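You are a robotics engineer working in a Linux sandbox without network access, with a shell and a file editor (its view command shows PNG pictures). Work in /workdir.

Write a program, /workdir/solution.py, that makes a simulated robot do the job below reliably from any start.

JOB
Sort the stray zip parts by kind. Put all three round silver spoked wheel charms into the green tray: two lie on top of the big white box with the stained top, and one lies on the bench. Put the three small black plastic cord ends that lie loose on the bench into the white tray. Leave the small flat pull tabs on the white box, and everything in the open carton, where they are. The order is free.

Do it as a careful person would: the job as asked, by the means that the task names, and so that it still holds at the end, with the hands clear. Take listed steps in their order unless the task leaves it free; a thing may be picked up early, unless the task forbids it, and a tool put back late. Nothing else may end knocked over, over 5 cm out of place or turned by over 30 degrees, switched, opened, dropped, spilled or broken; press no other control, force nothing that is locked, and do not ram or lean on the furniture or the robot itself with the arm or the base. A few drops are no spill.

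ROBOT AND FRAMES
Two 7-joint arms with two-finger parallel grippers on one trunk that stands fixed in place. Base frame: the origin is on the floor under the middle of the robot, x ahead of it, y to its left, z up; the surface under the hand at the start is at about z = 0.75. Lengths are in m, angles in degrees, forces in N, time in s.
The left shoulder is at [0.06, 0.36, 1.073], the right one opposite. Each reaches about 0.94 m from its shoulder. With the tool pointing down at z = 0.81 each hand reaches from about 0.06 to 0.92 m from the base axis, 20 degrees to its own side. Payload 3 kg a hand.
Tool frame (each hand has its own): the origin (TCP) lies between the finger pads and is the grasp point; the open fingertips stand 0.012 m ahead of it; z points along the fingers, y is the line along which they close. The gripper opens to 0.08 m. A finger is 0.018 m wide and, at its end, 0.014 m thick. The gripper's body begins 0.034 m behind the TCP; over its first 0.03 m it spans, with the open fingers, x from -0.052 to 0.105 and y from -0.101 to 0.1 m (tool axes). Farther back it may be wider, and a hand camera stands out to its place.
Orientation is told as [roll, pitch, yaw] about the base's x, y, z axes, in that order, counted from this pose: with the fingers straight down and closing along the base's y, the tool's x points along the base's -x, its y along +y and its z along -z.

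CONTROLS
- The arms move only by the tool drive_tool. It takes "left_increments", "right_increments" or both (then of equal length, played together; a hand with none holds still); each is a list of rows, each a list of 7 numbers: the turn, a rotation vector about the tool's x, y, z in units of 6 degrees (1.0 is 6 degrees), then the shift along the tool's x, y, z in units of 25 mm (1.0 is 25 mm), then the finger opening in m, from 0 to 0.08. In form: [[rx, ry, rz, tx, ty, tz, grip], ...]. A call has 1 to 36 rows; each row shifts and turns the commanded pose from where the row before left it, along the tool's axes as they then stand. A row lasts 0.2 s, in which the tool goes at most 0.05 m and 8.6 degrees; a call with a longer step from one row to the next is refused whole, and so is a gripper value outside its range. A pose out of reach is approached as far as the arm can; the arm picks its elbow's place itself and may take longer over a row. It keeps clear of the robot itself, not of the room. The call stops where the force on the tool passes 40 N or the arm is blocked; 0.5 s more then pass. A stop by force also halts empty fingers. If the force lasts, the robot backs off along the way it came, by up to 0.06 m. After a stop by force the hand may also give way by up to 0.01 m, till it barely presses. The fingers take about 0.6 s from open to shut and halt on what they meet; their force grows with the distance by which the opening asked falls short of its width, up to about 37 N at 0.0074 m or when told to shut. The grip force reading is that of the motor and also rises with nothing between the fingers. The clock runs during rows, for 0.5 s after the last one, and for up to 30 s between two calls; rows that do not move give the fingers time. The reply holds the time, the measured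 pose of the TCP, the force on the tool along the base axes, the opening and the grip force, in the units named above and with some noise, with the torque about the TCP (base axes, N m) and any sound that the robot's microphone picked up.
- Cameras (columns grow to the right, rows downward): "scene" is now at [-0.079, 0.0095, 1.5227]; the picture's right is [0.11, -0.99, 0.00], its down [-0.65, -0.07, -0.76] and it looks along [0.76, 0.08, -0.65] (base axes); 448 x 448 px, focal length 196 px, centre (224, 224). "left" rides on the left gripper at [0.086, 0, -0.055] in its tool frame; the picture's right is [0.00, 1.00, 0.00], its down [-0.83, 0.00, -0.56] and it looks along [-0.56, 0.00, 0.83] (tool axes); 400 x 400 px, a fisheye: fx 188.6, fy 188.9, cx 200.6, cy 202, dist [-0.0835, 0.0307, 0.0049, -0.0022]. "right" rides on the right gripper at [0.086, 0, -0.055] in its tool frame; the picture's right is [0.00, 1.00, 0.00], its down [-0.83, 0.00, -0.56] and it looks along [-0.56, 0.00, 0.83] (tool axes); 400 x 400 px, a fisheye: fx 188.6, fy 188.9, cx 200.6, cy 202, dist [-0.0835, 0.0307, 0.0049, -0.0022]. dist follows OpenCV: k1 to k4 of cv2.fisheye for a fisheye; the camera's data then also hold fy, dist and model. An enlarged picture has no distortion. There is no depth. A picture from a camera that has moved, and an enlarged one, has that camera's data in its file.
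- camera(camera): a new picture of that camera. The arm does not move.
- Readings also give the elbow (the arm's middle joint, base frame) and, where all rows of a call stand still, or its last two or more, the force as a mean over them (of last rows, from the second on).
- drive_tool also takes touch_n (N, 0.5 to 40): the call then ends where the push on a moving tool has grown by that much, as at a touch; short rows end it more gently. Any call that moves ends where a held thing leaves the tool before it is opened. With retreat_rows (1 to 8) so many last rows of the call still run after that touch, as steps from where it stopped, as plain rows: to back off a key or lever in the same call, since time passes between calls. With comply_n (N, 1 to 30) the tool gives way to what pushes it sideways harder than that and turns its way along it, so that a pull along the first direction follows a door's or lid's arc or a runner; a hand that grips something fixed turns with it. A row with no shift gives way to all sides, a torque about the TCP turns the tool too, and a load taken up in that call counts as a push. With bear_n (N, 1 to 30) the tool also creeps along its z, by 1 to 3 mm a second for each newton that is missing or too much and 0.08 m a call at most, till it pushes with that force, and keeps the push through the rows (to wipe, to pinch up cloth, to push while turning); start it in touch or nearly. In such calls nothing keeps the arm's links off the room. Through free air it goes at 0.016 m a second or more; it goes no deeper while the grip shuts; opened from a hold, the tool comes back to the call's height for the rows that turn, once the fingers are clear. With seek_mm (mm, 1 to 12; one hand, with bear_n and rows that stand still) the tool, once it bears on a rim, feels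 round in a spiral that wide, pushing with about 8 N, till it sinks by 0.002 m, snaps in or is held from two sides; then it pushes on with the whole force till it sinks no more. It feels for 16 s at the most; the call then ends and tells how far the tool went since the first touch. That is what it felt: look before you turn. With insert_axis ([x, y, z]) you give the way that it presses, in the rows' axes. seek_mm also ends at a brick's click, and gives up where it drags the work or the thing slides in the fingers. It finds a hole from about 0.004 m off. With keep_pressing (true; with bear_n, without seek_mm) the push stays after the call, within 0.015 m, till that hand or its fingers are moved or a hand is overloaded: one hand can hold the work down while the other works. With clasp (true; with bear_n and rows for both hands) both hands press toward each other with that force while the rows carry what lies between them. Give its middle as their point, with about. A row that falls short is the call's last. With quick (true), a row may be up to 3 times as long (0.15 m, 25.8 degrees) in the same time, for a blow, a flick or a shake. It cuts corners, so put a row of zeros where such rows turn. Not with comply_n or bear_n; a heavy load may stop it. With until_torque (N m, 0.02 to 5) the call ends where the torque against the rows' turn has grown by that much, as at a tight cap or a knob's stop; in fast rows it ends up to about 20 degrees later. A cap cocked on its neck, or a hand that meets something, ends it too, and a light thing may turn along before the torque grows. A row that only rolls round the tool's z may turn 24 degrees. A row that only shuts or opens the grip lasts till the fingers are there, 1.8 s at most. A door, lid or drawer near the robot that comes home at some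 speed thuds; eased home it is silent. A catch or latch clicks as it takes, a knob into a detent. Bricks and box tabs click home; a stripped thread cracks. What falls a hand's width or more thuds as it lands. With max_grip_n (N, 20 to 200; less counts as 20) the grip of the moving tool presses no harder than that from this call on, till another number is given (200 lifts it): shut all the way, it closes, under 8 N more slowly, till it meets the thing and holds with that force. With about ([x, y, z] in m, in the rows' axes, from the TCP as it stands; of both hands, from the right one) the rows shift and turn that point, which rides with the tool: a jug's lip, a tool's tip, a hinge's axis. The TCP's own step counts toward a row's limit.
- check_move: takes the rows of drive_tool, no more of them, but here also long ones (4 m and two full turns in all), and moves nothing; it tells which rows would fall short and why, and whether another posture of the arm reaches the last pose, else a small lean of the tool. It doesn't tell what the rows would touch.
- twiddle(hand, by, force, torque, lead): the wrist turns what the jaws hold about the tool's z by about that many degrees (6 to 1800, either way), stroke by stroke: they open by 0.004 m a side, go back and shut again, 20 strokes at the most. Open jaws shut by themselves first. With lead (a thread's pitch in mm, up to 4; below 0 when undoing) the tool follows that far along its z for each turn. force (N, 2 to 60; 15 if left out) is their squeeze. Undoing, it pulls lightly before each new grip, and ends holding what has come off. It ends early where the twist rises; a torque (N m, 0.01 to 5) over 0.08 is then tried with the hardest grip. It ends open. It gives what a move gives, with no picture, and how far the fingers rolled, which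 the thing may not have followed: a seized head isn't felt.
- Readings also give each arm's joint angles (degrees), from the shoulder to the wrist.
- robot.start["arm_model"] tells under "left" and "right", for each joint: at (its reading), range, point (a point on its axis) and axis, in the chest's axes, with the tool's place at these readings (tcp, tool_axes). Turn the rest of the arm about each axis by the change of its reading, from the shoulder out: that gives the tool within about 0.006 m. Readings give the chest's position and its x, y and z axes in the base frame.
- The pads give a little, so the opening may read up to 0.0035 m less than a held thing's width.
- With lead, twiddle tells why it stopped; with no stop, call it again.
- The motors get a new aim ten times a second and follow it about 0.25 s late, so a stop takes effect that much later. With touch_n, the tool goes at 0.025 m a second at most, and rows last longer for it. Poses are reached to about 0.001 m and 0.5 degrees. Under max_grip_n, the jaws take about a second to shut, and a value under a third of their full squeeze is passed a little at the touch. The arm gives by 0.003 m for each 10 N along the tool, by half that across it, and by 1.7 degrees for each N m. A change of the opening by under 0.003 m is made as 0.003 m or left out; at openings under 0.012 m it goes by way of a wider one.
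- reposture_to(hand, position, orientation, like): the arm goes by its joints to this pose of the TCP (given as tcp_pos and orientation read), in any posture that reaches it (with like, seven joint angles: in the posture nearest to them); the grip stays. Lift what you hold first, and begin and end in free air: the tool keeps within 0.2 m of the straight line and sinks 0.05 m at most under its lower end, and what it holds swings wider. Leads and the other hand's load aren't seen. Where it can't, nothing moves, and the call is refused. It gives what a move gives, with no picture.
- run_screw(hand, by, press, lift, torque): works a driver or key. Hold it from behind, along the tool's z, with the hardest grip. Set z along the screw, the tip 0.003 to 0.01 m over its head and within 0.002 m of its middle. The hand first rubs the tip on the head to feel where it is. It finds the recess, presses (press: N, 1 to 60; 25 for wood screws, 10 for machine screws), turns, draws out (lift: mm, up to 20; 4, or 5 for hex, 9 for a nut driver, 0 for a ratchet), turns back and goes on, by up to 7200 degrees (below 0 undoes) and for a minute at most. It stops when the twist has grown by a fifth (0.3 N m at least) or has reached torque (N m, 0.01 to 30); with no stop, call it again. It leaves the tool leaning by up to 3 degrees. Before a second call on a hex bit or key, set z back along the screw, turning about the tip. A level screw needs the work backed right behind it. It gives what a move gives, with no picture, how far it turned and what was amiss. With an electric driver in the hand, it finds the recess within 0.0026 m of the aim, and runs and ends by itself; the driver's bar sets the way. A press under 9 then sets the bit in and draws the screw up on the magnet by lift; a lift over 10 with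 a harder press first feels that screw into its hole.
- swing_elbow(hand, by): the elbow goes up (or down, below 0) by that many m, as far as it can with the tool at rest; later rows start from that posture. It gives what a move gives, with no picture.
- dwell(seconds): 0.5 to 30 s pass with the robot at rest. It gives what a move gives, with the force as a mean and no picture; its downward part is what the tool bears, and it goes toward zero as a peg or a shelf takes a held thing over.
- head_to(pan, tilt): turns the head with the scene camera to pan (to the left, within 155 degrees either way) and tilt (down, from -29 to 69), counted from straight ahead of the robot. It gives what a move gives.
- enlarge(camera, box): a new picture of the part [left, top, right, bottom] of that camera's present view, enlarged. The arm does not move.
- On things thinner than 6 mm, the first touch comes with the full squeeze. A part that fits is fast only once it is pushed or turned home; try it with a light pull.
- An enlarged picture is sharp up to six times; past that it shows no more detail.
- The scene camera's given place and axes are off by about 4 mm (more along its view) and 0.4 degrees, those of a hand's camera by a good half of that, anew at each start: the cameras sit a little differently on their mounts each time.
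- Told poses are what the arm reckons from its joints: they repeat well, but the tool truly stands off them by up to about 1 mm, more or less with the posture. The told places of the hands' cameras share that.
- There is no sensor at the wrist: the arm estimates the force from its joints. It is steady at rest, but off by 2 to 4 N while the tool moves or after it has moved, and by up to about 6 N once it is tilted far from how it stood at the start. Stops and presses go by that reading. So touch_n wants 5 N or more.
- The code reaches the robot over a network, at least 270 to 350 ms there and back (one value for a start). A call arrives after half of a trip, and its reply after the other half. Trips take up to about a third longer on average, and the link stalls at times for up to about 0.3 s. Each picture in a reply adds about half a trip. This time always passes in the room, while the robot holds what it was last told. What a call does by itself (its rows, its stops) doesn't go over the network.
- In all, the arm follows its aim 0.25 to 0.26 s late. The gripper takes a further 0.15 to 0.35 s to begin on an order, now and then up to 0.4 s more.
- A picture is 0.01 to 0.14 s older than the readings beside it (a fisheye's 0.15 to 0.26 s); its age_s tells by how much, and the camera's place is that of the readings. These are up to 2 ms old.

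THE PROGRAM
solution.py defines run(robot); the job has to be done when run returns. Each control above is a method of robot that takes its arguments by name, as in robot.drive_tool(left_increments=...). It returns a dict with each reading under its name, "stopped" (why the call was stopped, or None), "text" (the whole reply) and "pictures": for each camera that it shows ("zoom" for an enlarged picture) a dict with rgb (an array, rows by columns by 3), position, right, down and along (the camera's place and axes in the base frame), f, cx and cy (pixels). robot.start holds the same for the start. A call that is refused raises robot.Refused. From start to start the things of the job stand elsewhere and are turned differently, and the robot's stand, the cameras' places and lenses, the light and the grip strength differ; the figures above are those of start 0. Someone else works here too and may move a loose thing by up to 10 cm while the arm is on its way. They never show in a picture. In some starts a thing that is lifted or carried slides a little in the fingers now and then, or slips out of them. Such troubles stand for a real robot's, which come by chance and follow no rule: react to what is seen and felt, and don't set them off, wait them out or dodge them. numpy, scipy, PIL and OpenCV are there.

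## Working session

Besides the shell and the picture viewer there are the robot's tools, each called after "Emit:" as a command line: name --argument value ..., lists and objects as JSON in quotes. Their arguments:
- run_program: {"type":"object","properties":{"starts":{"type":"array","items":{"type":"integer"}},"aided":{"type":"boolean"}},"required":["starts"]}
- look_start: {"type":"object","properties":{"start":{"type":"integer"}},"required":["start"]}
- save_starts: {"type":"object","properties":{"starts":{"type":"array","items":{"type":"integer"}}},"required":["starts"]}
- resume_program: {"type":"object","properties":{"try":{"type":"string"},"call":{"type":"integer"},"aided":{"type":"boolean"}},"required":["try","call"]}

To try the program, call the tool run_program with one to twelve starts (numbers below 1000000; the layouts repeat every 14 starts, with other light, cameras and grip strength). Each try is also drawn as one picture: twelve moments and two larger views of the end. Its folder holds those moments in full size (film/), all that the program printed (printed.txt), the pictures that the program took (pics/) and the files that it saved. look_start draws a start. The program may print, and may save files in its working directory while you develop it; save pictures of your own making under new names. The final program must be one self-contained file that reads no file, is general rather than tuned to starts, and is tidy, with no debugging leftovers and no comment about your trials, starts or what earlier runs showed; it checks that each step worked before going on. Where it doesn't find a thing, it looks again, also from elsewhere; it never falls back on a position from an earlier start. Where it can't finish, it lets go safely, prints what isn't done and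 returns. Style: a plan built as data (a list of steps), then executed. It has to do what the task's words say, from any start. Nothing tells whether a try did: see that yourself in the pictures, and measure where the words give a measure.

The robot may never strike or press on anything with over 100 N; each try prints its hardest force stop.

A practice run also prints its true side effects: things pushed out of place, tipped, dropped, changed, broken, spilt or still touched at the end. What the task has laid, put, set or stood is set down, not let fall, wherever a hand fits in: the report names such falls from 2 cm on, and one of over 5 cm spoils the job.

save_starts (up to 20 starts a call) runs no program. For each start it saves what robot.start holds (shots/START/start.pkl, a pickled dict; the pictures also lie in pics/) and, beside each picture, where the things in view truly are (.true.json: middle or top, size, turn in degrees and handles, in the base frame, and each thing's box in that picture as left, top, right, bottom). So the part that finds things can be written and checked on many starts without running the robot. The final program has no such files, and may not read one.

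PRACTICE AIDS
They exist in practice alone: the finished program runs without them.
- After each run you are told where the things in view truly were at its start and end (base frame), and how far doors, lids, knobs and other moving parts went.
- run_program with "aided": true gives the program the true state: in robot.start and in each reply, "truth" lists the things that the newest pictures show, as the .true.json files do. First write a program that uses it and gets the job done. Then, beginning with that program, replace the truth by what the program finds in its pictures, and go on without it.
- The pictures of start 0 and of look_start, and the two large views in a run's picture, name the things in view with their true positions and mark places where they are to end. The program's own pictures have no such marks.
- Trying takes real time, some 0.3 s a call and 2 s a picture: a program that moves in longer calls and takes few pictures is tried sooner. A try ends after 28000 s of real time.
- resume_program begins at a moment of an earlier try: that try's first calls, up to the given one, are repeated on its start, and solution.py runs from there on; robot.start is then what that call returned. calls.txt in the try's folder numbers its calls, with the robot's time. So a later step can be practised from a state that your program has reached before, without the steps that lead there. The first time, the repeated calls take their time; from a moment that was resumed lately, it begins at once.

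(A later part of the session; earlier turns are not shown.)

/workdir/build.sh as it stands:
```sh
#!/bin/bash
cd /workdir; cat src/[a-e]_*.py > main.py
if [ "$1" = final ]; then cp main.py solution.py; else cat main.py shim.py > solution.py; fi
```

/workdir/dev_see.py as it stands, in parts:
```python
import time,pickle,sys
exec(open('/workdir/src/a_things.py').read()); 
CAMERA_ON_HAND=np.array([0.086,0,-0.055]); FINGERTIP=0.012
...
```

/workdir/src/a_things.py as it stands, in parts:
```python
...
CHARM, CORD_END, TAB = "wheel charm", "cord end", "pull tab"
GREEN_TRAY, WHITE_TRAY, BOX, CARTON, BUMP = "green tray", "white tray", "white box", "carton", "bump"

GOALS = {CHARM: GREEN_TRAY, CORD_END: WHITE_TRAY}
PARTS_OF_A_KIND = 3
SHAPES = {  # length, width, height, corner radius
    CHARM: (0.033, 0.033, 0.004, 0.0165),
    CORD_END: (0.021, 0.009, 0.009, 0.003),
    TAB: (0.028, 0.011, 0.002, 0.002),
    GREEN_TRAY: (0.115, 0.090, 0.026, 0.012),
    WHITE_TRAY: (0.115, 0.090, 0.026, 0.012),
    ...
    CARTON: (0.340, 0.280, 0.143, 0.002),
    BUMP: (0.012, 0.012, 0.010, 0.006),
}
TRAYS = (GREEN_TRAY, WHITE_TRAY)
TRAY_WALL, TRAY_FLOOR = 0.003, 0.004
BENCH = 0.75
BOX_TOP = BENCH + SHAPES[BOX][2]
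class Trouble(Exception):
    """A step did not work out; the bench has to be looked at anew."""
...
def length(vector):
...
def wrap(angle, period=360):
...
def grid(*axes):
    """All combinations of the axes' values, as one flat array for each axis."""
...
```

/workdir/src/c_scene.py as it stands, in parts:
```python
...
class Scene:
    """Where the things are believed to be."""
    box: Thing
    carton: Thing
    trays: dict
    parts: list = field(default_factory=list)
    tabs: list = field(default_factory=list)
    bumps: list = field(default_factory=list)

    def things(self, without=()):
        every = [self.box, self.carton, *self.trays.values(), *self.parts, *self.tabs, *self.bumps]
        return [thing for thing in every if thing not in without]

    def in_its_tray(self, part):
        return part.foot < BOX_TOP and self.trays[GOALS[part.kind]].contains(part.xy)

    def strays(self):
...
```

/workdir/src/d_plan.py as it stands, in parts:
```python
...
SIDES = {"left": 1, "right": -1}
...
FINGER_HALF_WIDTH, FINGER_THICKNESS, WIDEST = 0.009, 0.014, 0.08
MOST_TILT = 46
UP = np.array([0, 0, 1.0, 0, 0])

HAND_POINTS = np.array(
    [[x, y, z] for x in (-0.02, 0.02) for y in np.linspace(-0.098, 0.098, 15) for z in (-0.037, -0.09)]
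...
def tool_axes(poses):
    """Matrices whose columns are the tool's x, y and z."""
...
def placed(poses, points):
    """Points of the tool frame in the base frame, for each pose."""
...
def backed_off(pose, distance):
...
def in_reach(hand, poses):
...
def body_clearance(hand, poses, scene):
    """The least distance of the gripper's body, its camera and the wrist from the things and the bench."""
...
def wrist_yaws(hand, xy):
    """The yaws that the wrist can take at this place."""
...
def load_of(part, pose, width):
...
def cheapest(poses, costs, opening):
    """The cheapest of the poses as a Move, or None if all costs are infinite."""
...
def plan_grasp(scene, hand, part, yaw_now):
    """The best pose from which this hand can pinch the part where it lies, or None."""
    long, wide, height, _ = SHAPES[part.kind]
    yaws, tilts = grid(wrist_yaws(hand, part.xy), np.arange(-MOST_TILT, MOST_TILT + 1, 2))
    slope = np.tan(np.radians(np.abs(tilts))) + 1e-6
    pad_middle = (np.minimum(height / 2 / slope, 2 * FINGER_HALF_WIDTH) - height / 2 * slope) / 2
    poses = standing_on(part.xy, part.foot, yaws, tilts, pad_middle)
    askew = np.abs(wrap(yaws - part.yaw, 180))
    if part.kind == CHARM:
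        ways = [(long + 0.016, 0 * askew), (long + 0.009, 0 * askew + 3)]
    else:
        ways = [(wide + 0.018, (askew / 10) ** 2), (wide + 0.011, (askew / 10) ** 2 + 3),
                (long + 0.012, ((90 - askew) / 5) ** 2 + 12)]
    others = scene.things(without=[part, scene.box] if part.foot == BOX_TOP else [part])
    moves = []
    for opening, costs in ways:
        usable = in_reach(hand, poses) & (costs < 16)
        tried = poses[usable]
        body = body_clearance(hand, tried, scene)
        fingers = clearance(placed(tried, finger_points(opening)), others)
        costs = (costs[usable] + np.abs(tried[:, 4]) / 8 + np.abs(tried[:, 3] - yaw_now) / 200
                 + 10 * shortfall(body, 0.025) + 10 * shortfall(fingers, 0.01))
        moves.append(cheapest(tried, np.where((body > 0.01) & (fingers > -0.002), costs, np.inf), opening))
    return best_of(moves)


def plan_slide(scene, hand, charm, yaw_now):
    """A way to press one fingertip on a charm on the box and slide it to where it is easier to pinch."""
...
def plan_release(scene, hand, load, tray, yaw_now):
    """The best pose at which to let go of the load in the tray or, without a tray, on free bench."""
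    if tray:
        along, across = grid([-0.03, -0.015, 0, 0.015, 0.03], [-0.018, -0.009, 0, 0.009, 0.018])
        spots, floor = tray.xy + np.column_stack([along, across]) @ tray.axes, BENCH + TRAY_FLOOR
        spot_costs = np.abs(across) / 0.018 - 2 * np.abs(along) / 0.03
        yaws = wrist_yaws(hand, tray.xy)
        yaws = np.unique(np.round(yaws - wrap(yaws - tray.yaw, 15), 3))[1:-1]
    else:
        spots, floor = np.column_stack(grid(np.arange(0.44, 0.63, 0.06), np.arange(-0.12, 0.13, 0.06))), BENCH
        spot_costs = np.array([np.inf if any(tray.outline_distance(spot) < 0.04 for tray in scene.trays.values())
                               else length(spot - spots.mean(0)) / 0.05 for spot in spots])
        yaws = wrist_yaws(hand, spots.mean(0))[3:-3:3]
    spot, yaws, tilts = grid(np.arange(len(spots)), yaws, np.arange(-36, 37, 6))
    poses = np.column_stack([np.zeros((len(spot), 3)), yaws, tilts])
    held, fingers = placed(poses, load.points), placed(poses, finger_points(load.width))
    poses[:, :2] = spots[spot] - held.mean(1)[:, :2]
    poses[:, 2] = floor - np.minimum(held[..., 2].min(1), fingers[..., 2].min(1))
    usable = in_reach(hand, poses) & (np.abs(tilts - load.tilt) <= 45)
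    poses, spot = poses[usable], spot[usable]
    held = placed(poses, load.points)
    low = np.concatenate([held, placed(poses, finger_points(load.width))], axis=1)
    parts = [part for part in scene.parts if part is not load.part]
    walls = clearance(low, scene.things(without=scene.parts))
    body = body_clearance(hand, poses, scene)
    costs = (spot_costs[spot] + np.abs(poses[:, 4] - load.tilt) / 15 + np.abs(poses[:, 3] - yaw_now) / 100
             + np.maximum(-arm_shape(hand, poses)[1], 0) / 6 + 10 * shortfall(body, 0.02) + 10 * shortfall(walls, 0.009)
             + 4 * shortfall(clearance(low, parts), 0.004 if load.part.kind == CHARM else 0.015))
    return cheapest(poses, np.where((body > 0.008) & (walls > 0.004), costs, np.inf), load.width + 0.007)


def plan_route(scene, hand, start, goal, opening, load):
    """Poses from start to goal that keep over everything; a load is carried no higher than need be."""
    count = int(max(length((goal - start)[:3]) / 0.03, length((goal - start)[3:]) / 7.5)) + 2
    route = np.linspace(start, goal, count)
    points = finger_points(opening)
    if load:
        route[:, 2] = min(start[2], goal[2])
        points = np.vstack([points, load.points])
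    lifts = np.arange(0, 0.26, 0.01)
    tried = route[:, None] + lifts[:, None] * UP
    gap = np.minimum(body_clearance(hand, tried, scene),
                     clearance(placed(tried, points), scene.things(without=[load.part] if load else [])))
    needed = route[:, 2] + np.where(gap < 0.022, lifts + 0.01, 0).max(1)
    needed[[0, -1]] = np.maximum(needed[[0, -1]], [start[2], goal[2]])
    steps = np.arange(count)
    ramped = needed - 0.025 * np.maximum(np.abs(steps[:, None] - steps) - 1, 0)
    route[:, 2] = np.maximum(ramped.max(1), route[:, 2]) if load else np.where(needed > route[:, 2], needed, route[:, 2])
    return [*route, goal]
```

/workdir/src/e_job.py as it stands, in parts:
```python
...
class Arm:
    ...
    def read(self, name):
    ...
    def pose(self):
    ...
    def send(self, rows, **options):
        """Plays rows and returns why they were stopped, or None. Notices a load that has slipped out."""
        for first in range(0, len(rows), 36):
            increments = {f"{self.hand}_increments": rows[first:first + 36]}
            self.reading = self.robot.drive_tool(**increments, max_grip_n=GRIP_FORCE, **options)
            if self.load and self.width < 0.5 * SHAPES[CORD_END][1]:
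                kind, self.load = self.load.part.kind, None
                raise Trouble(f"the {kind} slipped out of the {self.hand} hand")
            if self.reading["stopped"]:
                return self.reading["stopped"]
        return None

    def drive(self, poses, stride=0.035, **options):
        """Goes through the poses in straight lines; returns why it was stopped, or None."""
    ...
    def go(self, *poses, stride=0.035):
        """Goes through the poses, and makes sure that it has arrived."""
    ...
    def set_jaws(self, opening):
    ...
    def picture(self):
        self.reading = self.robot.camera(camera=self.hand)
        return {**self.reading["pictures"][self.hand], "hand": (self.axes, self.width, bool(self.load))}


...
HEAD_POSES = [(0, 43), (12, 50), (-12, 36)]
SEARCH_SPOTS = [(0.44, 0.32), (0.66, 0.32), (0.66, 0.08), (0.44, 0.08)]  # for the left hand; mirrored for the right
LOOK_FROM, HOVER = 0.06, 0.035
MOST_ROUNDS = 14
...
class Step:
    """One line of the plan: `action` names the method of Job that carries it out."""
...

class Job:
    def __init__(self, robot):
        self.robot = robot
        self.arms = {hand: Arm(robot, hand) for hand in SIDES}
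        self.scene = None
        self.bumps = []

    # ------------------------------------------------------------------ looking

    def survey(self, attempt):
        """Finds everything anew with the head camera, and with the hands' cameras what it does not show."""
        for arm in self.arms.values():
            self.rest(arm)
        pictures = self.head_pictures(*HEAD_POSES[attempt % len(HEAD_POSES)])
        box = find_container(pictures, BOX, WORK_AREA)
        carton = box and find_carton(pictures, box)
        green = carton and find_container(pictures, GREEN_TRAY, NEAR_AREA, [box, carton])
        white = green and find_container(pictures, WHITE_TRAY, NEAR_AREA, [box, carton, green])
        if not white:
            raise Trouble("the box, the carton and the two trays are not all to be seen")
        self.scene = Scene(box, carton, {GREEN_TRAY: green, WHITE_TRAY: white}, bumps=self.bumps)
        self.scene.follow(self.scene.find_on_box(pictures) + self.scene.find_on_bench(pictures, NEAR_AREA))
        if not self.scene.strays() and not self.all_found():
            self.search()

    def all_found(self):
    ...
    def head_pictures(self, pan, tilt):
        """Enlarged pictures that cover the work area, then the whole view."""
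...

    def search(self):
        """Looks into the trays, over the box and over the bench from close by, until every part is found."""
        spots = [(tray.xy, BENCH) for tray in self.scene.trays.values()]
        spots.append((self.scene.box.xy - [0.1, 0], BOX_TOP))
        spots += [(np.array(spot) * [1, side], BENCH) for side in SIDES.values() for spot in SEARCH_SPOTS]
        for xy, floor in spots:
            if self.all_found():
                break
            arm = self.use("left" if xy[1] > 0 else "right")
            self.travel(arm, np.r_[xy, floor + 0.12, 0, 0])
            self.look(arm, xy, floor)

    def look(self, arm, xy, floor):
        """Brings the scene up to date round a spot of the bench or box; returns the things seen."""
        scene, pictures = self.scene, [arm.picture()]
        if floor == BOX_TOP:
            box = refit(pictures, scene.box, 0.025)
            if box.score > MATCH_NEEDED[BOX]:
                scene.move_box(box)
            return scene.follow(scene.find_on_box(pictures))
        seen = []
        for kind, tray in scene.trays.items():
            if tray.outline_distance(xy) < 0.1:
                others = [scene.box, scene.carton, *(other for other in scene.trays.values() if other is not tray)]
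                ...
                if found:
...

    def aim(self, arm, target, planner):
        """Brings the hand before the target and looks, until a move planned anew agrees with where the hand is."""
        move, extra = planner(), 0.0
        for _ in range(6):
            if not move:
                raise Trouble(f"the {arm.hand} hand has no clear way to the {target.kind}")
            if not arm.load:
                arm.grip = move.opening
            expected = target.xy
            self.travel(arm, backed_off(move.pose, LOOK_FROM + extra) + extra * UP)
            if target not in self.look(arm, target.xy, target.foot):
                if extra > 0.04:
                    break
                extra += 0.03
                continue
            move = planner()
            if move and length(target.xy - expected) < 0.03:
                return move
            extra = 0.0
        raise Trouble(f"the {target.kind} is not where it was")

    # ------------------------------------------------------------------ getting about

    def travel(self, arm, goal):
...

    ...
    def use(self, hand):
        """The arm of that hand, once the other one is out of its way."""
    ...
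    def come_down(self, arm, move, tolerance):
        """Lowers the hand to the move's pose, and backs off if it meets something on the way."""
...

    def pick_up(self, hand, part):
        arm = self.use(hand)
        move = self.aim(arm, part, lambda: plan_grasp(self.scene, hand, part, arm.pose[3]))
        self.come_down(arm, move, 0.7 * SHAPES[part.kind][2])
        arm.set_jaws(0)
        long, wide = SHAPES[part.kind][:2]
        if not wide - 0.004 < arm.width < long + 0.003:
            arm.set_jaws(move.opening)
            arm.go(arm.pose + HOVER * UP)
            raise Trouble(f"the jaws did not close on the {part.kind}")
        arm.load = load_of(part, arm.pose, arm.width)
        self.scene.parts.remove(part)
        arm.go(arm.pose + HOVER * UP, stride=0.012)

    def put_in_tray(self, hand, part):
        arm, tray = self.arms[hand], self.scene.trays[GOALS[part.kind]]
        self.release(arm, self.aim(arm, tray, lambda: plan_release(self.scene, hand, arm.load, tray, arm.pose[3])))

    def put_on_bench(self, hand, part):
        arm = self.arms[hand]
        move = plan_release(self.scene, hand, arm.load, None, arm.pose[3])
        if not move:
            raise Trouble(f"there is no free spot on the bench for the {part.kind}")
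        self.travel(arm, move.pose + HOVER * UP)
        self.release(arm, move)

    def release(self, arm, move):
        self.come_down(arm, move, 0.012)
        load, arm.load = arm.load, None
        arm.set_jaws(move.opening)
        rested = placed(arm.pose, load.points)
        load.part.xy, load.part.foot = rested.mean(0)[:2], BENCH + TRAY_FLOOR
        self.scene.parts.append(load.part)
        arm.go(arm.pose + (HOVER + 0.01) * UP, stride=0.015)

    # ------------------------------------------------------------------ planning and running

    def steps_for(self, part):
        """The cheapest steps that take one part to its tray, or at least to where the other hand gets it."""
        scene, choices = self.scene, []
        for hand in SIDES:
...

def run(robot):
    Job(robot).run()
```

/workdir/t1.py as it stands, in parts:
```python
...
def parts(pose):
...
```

```bash
cd /workdir && python3 - <<'E'
def sub(path,*pairs):
    s=open(path).read()
    for a,b in pairs:
        assert s.count(a)==1,(path,a,s.count(a))
        s=s.replace(a,b)
    open(path,'w').write(s)
sub('src/a_things.py',
 ('GREEN_TRAY, WHITE_TRAY, BOX, CARTON, BUMP = "green tray", "white tray", "white box", "carton", "bump"','GREEN_TRAY, WHITE_TRAY, BOX, CARTON = "green tray", "white tray", "white box", "carton"'),
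 ('    BUMP: (0.012, 0.012, 0.010, 0.006),\n',''))
sub('src/c_scene.py',
 ('    bumps: list = field(default_factory=list)\n','    misses: list = field(default_factory=list)  # poses at which a pinch has failed\n'),
 (', *self.tabs, *self.bumps]',', *self.tabs]'))
sub('src/d_plan.py',
 ('''    others = scene.things(without=[part, scene.box] if part.foot == BOX_TOP else [part])
    moves = []''','''    others = scene.things(without=[part, scene.box] if part.foot == BOX_TOP else [part])
    failed = sum((4 * np.exp(-(wrap(yaws - miss[3], 180) / 25) ** 2)
                  for miss in scene.misses if length(miss[:2] - part.xy) < 0.02), 0 * yaws)
    moves = []'''),
 ('costs = (costs[usable] + np.abs(tried[:, 4]) / 8','costs = ((costs + failed)[usable] + np.abs(tried[:, 4]) / 8'),
 ('grid([-0.03, -0.015, 0, 0.015, 0.03], [-0.018','grid([-0.031, -0.015, 0, 0.015, 0.031], [-0.018'),
 ('np.abs(across) / 0.018 - 2 * np.abs(along) / 0.03','np.abs(across) / 0.018 - 3 * (along / 0.031) ** 2'),
 ('def plan_route(','''def plan_view(scene, hand, xy, floor, yaw_now):
    """A pose from which the hand's camera looks steeply down on a spot, or None."""
    yaws, tilts = grid(wrist_yaws(hand, xy), np.arange(-44, 21, 4))
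    poses = np.column_stack([np.tile([*xy, floor], (len(yaws), 1)), yaws, tilts])
    poses[:, :3] -= tool_axes(poses) @ BEST_SEEN
    costs = np.abs(tilts + 10) / 8 + np.abs(yaws - yaw_now) / 100
    usable = in_reach(hand, poses) & (body_clearance(hand, poses, scene) > 0.02)
    return cheapest(poses, np.where(usable, costs, np.inf), WIDEST)


def plan_route('''),
 ('UP = np.array([0, 0, 1.0, 0, 0])\n','UP = np.array([0, 0, 1.0, 0, 0])\nBEST_SEEN = np.array([0.03, 0.0, 0.135])  # the point of the tool frame that its camera sees best\n'))
s=open('src/e_job.py').read()
a=s.index('    def search(self):'); b=s.index('    def look(self, arm')
s=s[:a]+'''    def search(self):
        """Looks into the trays, over the box and over the bench from close by, until every part is found."""
        scene = self.scene
        spots = [(tray.xy, BENCH) for tray in scene.trays.values()]
        spots += [(scene.box.xy + np.array(spot) @ scene.box.axes, BOX_TOP) for spot in BOX_SPOTS]
        spots += [(np.array(spot) * [1, side], BENCH) for side in SIDES.values() for spot in BENCH_SPOTS]
        for xy, floor in spots:
            if not self.all_found():
                self.look_from_above(self.use(nearer_hand(xy)), xy, floor)

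    def look_from_above(self, arm, xy, floor):
        """Takes the hand's camera over a spot, if it gets there, and returns the things seen."""
        view = plan_view(self.scene, arm.hand, xy, floor, arm.pose[3])
        if not view:
            return []
        self.travel(arm, view.pose)
        return self.look(arm, xy, floor)

'''+s[b:]
a=s.index('    def aim(self, arm'); b=s.index('    # ------------------------------------------------------------------ getting about')
s=s[:a]+'''    def aim(self, arm, target, planner):
        """Brings the hand before the target and looks, until the target is seen where a planned move expects it."""
        move = planner()
        for _ in range(5):
            expected, seen = target.xy, []
            if move:
                if not arm.load:
                    arm.grip = move.opening
                self.travel(arm, backed_off(move.pose, LOOK_FROM_LOADED if arm.load else LOOK_FROM))
                seen = self.look(arm, target.xy, target.foot)
            from_close = target in seen
            if not from_close and target not in self.look_from_above(arm, target.xy, target.foot):
                raise Trouble(f"the {target.kind} is not where it was")
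            move = planner()
            if not move:
                raise Trouble(f"the {arm.hand} hand has no clear way to the {target.kind}")
            if length(target.xy - expected) < (0.02 if from_close else 0.003):
                return move
        raise Trouble(f"the {target.kind} is seen in another place each time")

'''+s[b:]
a=s.index('    def pick_up(self'); b=s.index('def run(robot)')
s=s[:a]+'''    def pick_up(self, hand, part):
        arm = self.use(hand)
        move = self.aim(arm, part, lambda: plan_grasp(self.scene, hand, part, arm.pose[3]))
        self.misses.append(move.pose)
        self.come_down(arm, move, 0.7 * SHAPES[part.kind][2])
        arm.set_jaws(0)
        long, wide = SHAPES[part.kind][:2]
        if not wide - 0.004 < arm.width < long + 0.003:
            arm.set_jaws(move.opening)
            arm.go(arm.pose + HOVER * UP)
            raise Trouble(f"the jaws did not close on the {part.kind}")
        arm.load = load_of(part, arm.pose, arm.width)
        self.scene.parts.remove(part)
        arm.go(arm.pose + HOVER * UP, stride=0.012)
        self.misses.pop()

    def put_in_tray(self, hand, part):
        arm, tray = self.arms[hand], self.scene.trays[GOALS[part.kind]]
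        move = self.aim(arm, tray, lambda: plan_release(self.scene, hand, arm.load, tray, arm.pose[3]))
        self.come_down(arm, move, 0.015)
        self.let_go(arm, BENCH + TRAY_FLOOR)

    def put_on_bench(self, hand, part):
        arm = self.arms[hand]
        move = plan_release(self.scene, hand, arm.load, None, arm.pose[3])
        if not move:
            raise Trouble(f"there is no free spot on the bench for the {part.kind}")
        self.travel(arm, move.pose + HOVER * UP)
        self.come_down(arm, move, 0.03)
        self.let_go(arm, BENCH)

    def let_go(self, arm, floor):
        """Opens the jaws a little, notes where the part lies, and lifts the hand."""
        load, arm.load = arm.load, None
        arm.set_jaws(load.width + RELEASE_GAP)
        load.part.xy, load.part.foot = placed(arm.pose, load.points).mean(0)[:2], floor
        self.scene.parts.append(load.part)
        arm.go(arm.pose + (HOVER + 0.01) * UP, stride=0.015)

    # ------------------------------------------------------------------ planning and running

    def steps_for(self, part):
        """The steps that take one part to its tray, or to where the other hand gets it, and whether they seem doable."""
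        scene, choices = self.scene, []
        for hand in SIDES:
            actions, move = ["pick_up"], plan_grasp(scene, hand, part, 0)
            if not move and part.foot == BOX_TOP:
                actions, move = ["slide_closer", "pick_up"], plan_slide(scene, hand, part, 0)
            if not move:
                choices.append((np.inf, hand != nearer_hand(part.xy), hand, actions + ["put_in_tray"]))
                continue
            load = load_of(part, move.pose, SHAPES[part.kind][1])
            release = plan_release(scene, hand, load, scene.trays[GOALS[part.kind]], move.pose[3])
            cost = move.cost + 20 * len(actions) + (release.cost if release else 100)
            choices.append((cost, False, hand, actions + ["put_in_tray" if release else "put_on_bench"]))
        cost, _, hand, actions = min(choices)
        return [Step(action, hand, part) for action in actions], np.isfinite(cost)

    def make_plan(self):
        """The list of steps: charms first, as any side of them can be pinched; near before far; doubtful ones last."""
        strays = sorted(self.scene.strays(), key=lambda part: (part.kind != CHARM, part.foot, part.xy[0]))
        chains = sorted(map(self.steps_for, strays), key=lambda chain: not chain[1])
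        return [step for steps, _ in chains for step in steps]

    def execute(self, plan):
        for step in plan:
            print(f"{step.action}: {step.part.kind}, {step.hand} hand")
            getattr(self, step.action)(step.hand, step.part)

    def attempt(self, action, *arguments):
        """Carries out an action; tells what went wrong, and returns whether it went well."""
        try:
            action(*arguments)
        except (Trouble, self.robot.Refused) as trouble:
            print(trouble)
            return False
        return True

    def put_down_here(self, arm):
        arm.drive([np.r_[arm.pose[:2], BENCH, arm.pose[3:]]], 0.003, touch_n=6)
        self.let_go(arm, BENCH)

    def empty_hands(self):
        """Sets down whatever is still held: on free bench or, failing that, right below the hand."""
        for arm in self.arms.values():
            if arm.load:
                self.attempt(self.put_on_bench, arm.hand, arm.load.part)
            if arm.load:
                self.attempt(self.put_down_here, arm)

    def left_to_do(self):
        """For each kind that is not all in its tray, how many are lacking."""
        sorted_parts = [part.kind for part in self.scene.parts if self.scene.in_its_tray(part)] if self.scene else []
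        return {kind: PARTS_OF_A_KIND - sorted_parts.count(kind) for kind in GOALS
                if sorted_parts.count(kind) < PARTS_OF_A_KIND}

    def run(self):
        for number in range(MOST_ROUNDS):
            if self.attempt(self.survey, HEAD_POSES[number % len(HEAD_POSES)]):
                if not self.left_to_do():
                    print("done: the charms are in the green tray and the cord ends in the white tray")
                    break
                self.attempt(self.execute, self.make_plan())
                self.empty_hands()
        for arm in self.arms.values():
            self.attempt(self.rest, arm)
        for kind, count in self.left_to_do().items():
            print(f"not done: {count} of the {kind}s not seen in the {GOALS[kind]}")


'''+s[b:]
open('src/e_job.py','w').write(s)
sub('src/e_job.py',
 ('self.bumps = []','self.misses = []'),('bumps=self.bumps','misses=self.misses'),
 ('def survey(self, attempt):','def survey(self, head_pose):'),('self.head_pictures(*HEAD_POSES[attempt % len(HEAD_POSES)])','self.head_pictures(*head_pose)'),
 ('self.width < 0.5 * SHAPES[CORD_END][1]','self.width < 0.5 * min(self.load.width, SHAPES[self.load.part.kind][1])'),
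 ('SEARCH_SPOTS = [(0.44, 0.32), (0.66, 0.32), (0.66, 0.08), (0.44, 0.08)]  # for the left hand; mirrored for the right\nLOOK_FROM, HOVER = 0.06, 0.035',
  'BOX_SPOTS = [(-0.04, 0.06), (0.06, 0.06), (0.06, -0.06), (-0.04, -0.06)]  # in the axes of the box\nBENCH_SPOTS = [(0.46, 0.33), (0.66, 0.33), (0.66, 0.11), (0.46, 0.11)]  # on the left; mirrored for the right\nLOOK_FROM, LOOK_FROM_LOADED, HOVER, RELEASE_GAP = 0.06, 0.044, 0.035, 0.007'),
 ('class Job:\n','''def nearer_hand(xy):
    return "left" if xy[1] > 0 else "right"


class Job:
'''))
sub('src/d_plan.py',('load.width + 0.007)','load.width)'))
E
./build.sh && python3 -c "import main" && OMP_NUM_THREADS=1 python3 dev_plan.py 3 8 | sed 's/  */ /g'
```

```text
== 3 11.8 s 6 parts 6
 l whee [0.628 0.176] [0. 0.] 0.049 0.0 -> in [-0.031 -0. ] [-48. 0.] -1.6
 r whee [ 0.771 -0.137] [-67. 0.] 0.049 0.3 -> in [0.031 0. ] [132. 6.] 0.4
 r whee [ 0.848 -0.13 ] [124. -44.] 0.049 6.9 -> in [0.015 0. ] [132. 0.] 2.3
 l cord [0.516 0.095] [-54. 0.] 0.027 0.3 -> in [-0.031 0. ] [-76. 0.] -2.8
 r cord [ 0.613 -0.116] [12. 0.] 0.027 0.3 -> in [0.031 0. ] [74. 0.] -2.4
 r cord [0.652 0.052] [41. 0.] 0.027 0.3 -> in [-0. 0.] [74. 0.] 0.6
== 8 12.9 s 6 parts 6
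 l whee [ 0.641 -0.008] [-26. 0.] 0.049 0.1 -> in [-0.031 -0. ] [-72. 0.] -1.6
 r whee [ 0.836 -0.06 ] [-3. 10.] 0.049 1.3 -> in [0.031 0. ] [108. 6.] -0.7
 l whee [0.911 0.058] [-188. -38.] 0.049 5.7 -> in [-0.015 -0. ] [-72. -18.] 2.2
 l cord [ 0.558 -0.016] [23. 0.] 0.027 0.1 -> in [-0.031 0. ] [-34. 0.] -2.4
 l cord [0.606 0.106] [-43. 0.] 0.027 0.4 -> in [0.031 0. ] [-49. 0.] -2.9
 l cord [ 0.649 -0.055] [-65. 14.] 0.027 7.5 -> in [-0. -0.] [-49. 12.] 0.7
```

Emit:
run_program --starts '[0]' --aided true

```text
start 0: the program crashed; ended at 35 s after 11 calls; force stops 0; side effects: none; picture: runs/007_start0/film.png
truly, at the start (base frame, m): wheel charm middle [0.835, -0.05, 0.842], turned -122.0 degrees; green sorting tray middle [0.495, 0.142, 0.763], turned -135.0 degrees; wheel charm middle [0.899, 0.001, 0.842], turned 89.0 degrees; wheel charm middle [0.52, 0.259, 0.752], turned 36.0 degrees; cord end middle [0.602, 0.198, 0.755], turned -153.0 degrees; white sorting tray middle [0.515, -0.223, 0.763], turned 151.0 degrees; cord end middle [0.609, -0.048, 0.755], turned 15.0 degrees; cord end middle [0.631, -0.005, 0.755], turned 156.0 degrees; zip pull tab middle [0.841, -0.168, 0.841], turned -20.0 degrees; roll of small bags middle [0.725, 0.263, 0.773], turned 4.0 degrees; roll of small bags middle [0.726, 0.246, 0.773], turned 4.0 degrees; roll of small bags middle [0.723, 0.297, 0.773], turned 4.0 degrees; roll of small bags middle [0.72, 0.254, 0.761], turned 4.0 degrees; roll of small bags middle [0.722, 0.237, 0.761], turned 4.0 degrees; roll of small bags middle [0.722, 0.272, 0.761], turned 4.0 degrees; roll of small bags middle [0.72, 0.332, 0.773], turned 4.0 degrees
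truly, at the end (base frame, m): wheel charm middle [0.835, -0.05, 0.842], turned -122.0 degrees; green sorting tray middle [0.495, 0.142, 0.763], turned -135.0 degrees; wheel charm middle [0.899, 0.001, 0.842], turned 89.0 degrees; wheel charm middle [0.52, 0.259, 0.752], turned 36.0 degrees; cord end middle [0.602, 0.198, 0.755], turned -153.0 degrees; white sorting tray middle [0.515, -0.223, 0.763], turned 151.0 degrees; cord end middle [0.609, -0.048, 0.755], turned 15.0 degrees; cord end middle [0.631, -0.005, 0.755], turned 156.0 degrees; roll of small bags middle [0.72, 0.254, 0.761], turned 4.0 degrees; roll of small bags middle [0.725, 0.263, 0.773], turned 4.0 degrees; roll of small bags middle [0.722, 0.272, 0.761], turned 4.0 degrees; roll of small bags middle [0.722, 0.237, 0.761], turned 4.0 degrees; roll of small bags middle [0.726, 0.246, 0.773], turned 4.0 degrees; roll of small bags middle [0.723, 0.297, 0.773], turned 4.0 degrees; roll of small bags middle [0.723, 0.289, 0.761], turned 4.0 degrees; roll of small bags middle [0.72, 0.306, 0.761], turned 4.0 degrees
.62), ('wheelm', 0.5128, 0.2543, 0, 0.75, 0.55), ('wheelm', 0.8254, -0.053, 0, 0.84, 0.55), ('pull b', 0.8914, -0.1446, 60, 0.84, 0.67), ('pull b', 0.8944, -0.1186, 10, 0.84, 0.61), ('pull b', 0.8714, -0.1426, 150, 0.84, 0.46), ('pull b', 0.7954, -0.1306, 90, 0.84, 0.46)]
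pick_up: wheel charm, left hand
   #10 t34.6 l 16 - [0.5121, 0.2542, 0.8208] [0.1, 0.2, 17.0] w 0.0491 F [0.2, -0.1, 0.6] q [7, 15, 5, 144, -4, 21, 33] 
CPU 22.147305785
Traceback (most recent call last):
  File "solution.py", line 1077, in run
    try: Job(_R(robot)).run()
         ~~~~~~~~~~~~~~~~~~^^
  File "solution.py", line 1025, in run
    self.attempt(self.execute, self.make_plan())
    ~~~~~~~~~~~~^^^^^^^^^^^^^^^^^^^^^^^^^^^^^^^^
  File "solution.py", line 995, in attempt
    action(*arguments)
    ~~~~~~^^^^^^^^^^^^
  File "solution.py", line 990, in execute
    getattr(self, step.action)(step.hand, step.part)
    ~~~~~~~~~~~~~~~~~~~~~~~~~~^^^^^^^^^^^^^^^^^^^^^^
  File "solution.py", line 925, in pick_up
    move = self.aim(arm, part, lambda: plan_grasp(self.scene, hand, part, arm.pose[3]))
  File "solution.py", line 860, in aim
    seen = self.look(arm, target.xy, target.foot)
  File "solution.py", line 1069, in _lk2
    t=_tm.process_time(); r=_lk(s,arm,xy,floor); _LOG[-1].update(xy=xy,floor=floor,scene=sc)
                            ~~~^^^^^^^^^^^^^^^^
  File "solution.py", line 835, in look
    scene, pictures = self.scene, [arm.picture()]
                                   ~~~~~~~~~~~^^
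  File "solution.py", line 1063, in _pic2
    _T['acc']=[]; p=_pic(s); _LOG.append(dict(kind='hand',hand=s.hand,pictures=[p],truth=_T['acc'],n=s.robot.n,pose=s.pose)); return p
                    ~~~~^^^
  File "solution.py", line 746, in picture
    return {**self.reading["pictures"][self.hand], "hand": (self.axes, self.width, bool(self.load))}
                                                            ^^^^^^^^^
  File "solution.py", line 688, in axes
    return Rotation.from_euler("xyz", self.read("orientation"), degrees=True).as_matrix() @ LEVEL_AXES
                                      ~~~~~~~~~^^^^^^^^^^^^^^^
  File "solution.py", line 680, in read
    return self.reading[f"{self.hand}_{name}"]
           ~~~~~~~~~~~~^^^^^^^^^^^^^^^^^^^^^^^
KeyError: 'left_orientation'
```

```bash
cd /workdir && python3 - <<'E'
s=open('src/e_job.py').read()
a='''        self.reading = self.robot.camera(camera=self.hand)
        return {**self.reading["pictures"][self.hand], "hand": (self.axes, self.width, bool(self.load))}'''
b='''        picture = self.robot.camera(camera=self.hand)["pictures"][self.hand]
        return {**picture, "hand": (self.axes, self.width, bool(self.load))}'''
assert a in s
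open('src/e_job.py','w').write(s.replace(a,b))
E
cat > sub.py <<'E'
def sub(path,*pairs):
    s=open(path).read()
    for a,b in pairs:
        assert s.count(a)==1,(path,a,s.count(a))
        s=s.replace(a,b)
    open(path,'w').write(s)
E
./build.sh
```

```text
(no output)
```

Emit:
run_program --starts '[0]' --aided true

```text
start 0: the program ran to its end; ended at 885 s after 331 calls; force stops 0; side effects: cord end was pushed out of place; cord end was pushed out of place; cord end was pushed out of place; cord end was pushed out of place; cord end was pushed out of place; cord end was pushed out of place; picture: runs/008_start0/film.png
truly, at the start (base frame, m): wheel charm middle [0.835, -0.05, 0.842], turned -122.0 degrees; green sorting tray middle [0.495, 0.142, 0.763], turned -135.0 degrees; wheel charm middle [0.899, 0.001, 0.842], turned 89.0 degrees; wheel charm middle [0.52, 0.259, 0.752], turned 36.0 degrees; cord end middle [0.602, 0.198, 0.755], turned -153.0 degrees; white sorting tray middle [0.515, -0.223, 0.763], turned 151.0 degrees; cord end middle [0.609, -0.048, 0.755], turned 15.0 degrees; cord end middle [0.631, -0.005, 0.755], turned 156.0 degrees; zip pull tab middle [0.841, -0.168, 0.841], turned -20.0 degrees; roll of small bags middle [0.725, 0.263, 0.773], turned 4.0 degrees; roll of small bags middle [0.726, 0.246, 0.773], turned 4.0 degrees; roll of small bags middle [0.723, 0.297, 0.773], turned 4.0 degrees; roll of small bags middle [0.72, 0.254, 0.761], turned 4.0 degrees; roll of small bags middle [0.722, 0.237, 0.761], turned 4.0 degrees; roll of small bags middle [0.722, 0.272, 0.761], turned 4.0 degrees; roll of small bags middle [0.72, 0.332, 0.773], turned 4.0 degrees
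truly, at the end (base frame, m): wheel charm middle [0.519, 0.164, 0.756], turned -116.0 degrees; green sorting tray middle [0.494, 0.141, 0.763], turned -135.0 degrees; wheel charm middle [0.473, 0.122, 0.764], turned 120.0 degrees; white sorting tray middle [0.515, -0.225, 0.763], turned 151.0 degrees; flat zip bag middle [0.761, 0.147, 0.75], its own corners [[0.784, 0.159, 0.75], [0.758, 0.173, 0.75], [0.738, 0.135, 0.75], [0.765, 0.121, 0.75]], 100% lying open; roll of small bags middle [0.72, 0.238, 0.761], turned 4.0 degrees; roll of small bags middle [0.724, 0.247, 0.772], turned 4.0 degrees; flat zip bag middle [0.76, 0.215, 0.753], its own corners [[0.787, 0.207, 0.762], [0.776, 0.238, 0.754], [0.731, 0.221, 0.752], [0.746, 0.189, 0.75]], 100% lying open; roll of small bags middle [0.717, 0.256, 0.761], turned 4.0 degrees; flat zip bag middle [0.79, 0.184, 0.751], its own corners [[0.766, 0.158, 0.751], [0.805, 0.153, 0.75], [0.815, 0.21, 0.75], [0.776, 0.217, 0.75]], 100% lying open; flat zip bag middle [0.788, 0.197, 0.75], its own corners [[0.752, 0.194, 0.75], [0.777, 0.162, 0.75], [0.824, 0.2, 0.75], [0.799, 0.231, 0.75]], 100% lying open; roll of small bags middle [0.723, 0.265, 0.772], turned 3.0 degrees; roll of small bags middle [0.719, 0.274, 0.761], turned 3.0 degrees; roll of small bags middle [0.721, 0.29, 0.761], turned 4.0 degrees; roll of small bags middle [0.72, 0.299, 0.772], turned 4.0 degrees; roll of small bags middle [0.718, 0.308, 0.761], turned 3.0 degrees
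truly, parts that move: tape reel turns from 0 (shut) to 360 (open) degrees: -0 at the start, -0 to -0 on the way, -0 at the end
e
the left arm was stopped in row 14 (left hand): the arm was blocked; the commanded pose is now the measured one
   #267 t751.9 l 2 - [0.3998, 0.4201, 1.1793] [-0.3, 0.1, 0.2] w 0.0152 F [1.2, 0.4, -1.3] q [23, -44, -24, 138, -16, 83, 7] 
   #275 t771.9 l 17 - [0.5463, 0.1409, 0.8748] [0.4, 11.6, 2.5] w 0.0152 F [-0.5, 0.5, 0.4] q [39, 20, -16, 122, 13, 50, 16] 
  LOOK #276 2.2s [0.4895 0.1375] [('greeny', 0.492, 0.1425, 45, 0.75, 0.9), ('wheelm', 0.5188, 0.1654, 0, 0.754, 0.67), ('wheelm', 0.474, 0.1238, 0, 0.754, 0.7)]
   #277 t778.8 l 14 - [0.4027, 0.4209, 1.1812] [-0.2, 0.0, -0.1] w 0.0152 F [-0.7, 0.1, -1.8] q [24, -43, -25, 138, -17, 83, 7] 
   #278 t779.8 l 1 - [0.3989, 0.4198, 1.1797] [0.2, 0.2, -0.1] w 0.0152 F [0.7, 0.1, -0.9] q [23, -44, -24, 138, -17, 84, 7] 
   #279 t784.0 r 16 - [0.5693, -0.2282, 0.8751] [0.1, 12.2, -1.5] w 0.0382 F [0.4, -0.4, 0.5] q [-56, 61, 78, 119, -57, 74, 52] 
  LOOK #280 2.3s [ 0.512  -0.2275] [('whitey', 0.5155, -0.2285, -29, 0.75, 0.88), ('cord d', 0.4906, -0.2094, 165, 0.754, 0.73), ('cord d', 0.5432, -0.239, 165, 0.754, 0.71), ('cord d', 0.5168, -0.224, 152, 0.754, 0.74)]
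   #281 t790.2 r 13 - [0.3985, -0.4192, 1.1804] [0.1, -0.3, -0.3] w 0.0382 F [0.5, 1.4, -0.4] q [-111, 72, 136, 134, -44, 105, 38] 
   #282 t795.8 l 23 - [0.7988, 0.0139, 0.9656] [0.0, 12.1, -147.6] w 0.0152 F [1.1, 1.5, -2.2] q [34, 60, -15, 44, 3, 71, -121] 
  LOOK #283 4.3s [0.8455 0.0439] []
   #284 t802.8 l 7 - [0.861, 0.0171, 0.9513] [-0.1, 23.7, -177.2] w 0.0152 F [2.2, -1.8, -1.5] q [29, 67, -11, 38, -2, 55, -150] 
  LOOK #285 4.4s [0.9429 0.0214] []
   #286 t814.0 l 25 - [0.4555, 0.3712, 1.1494] [-0.2, 2.1, -21.7] w 0.0152 F [-0.1, 0.9, -0.6] q [34, -33, -29, 134, -16, 78, -8] stopped in row 24 (left hand): the arm was blocked; the commanded pose is now the measured one
the left arm was stopped in row 24 (left hand): the arm was blocked; the commanded pose is now the measured one
   #287 t815.5 l 4 - [0.4002, 0.4194, 1.1798] [0.1, 0.0, 0.2] w 0.0152 F [0.5, -0.6, -0.3] q [24, -44, -24, 138, -17, 83, 8] 
the controller broke the call off; the robot may have moved
the controller broke the call off; the robot may have moved
the box, the carton and the two trays are not all to be seen
the box, the carton and the two trays are not all to be seen
the box, the carton and the two trays are not all to be seen
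the box, the carton and the two trays are not all to be seen
not done: 2 of the wheel charms not seen in the green tray
CPU 315.793469787
```

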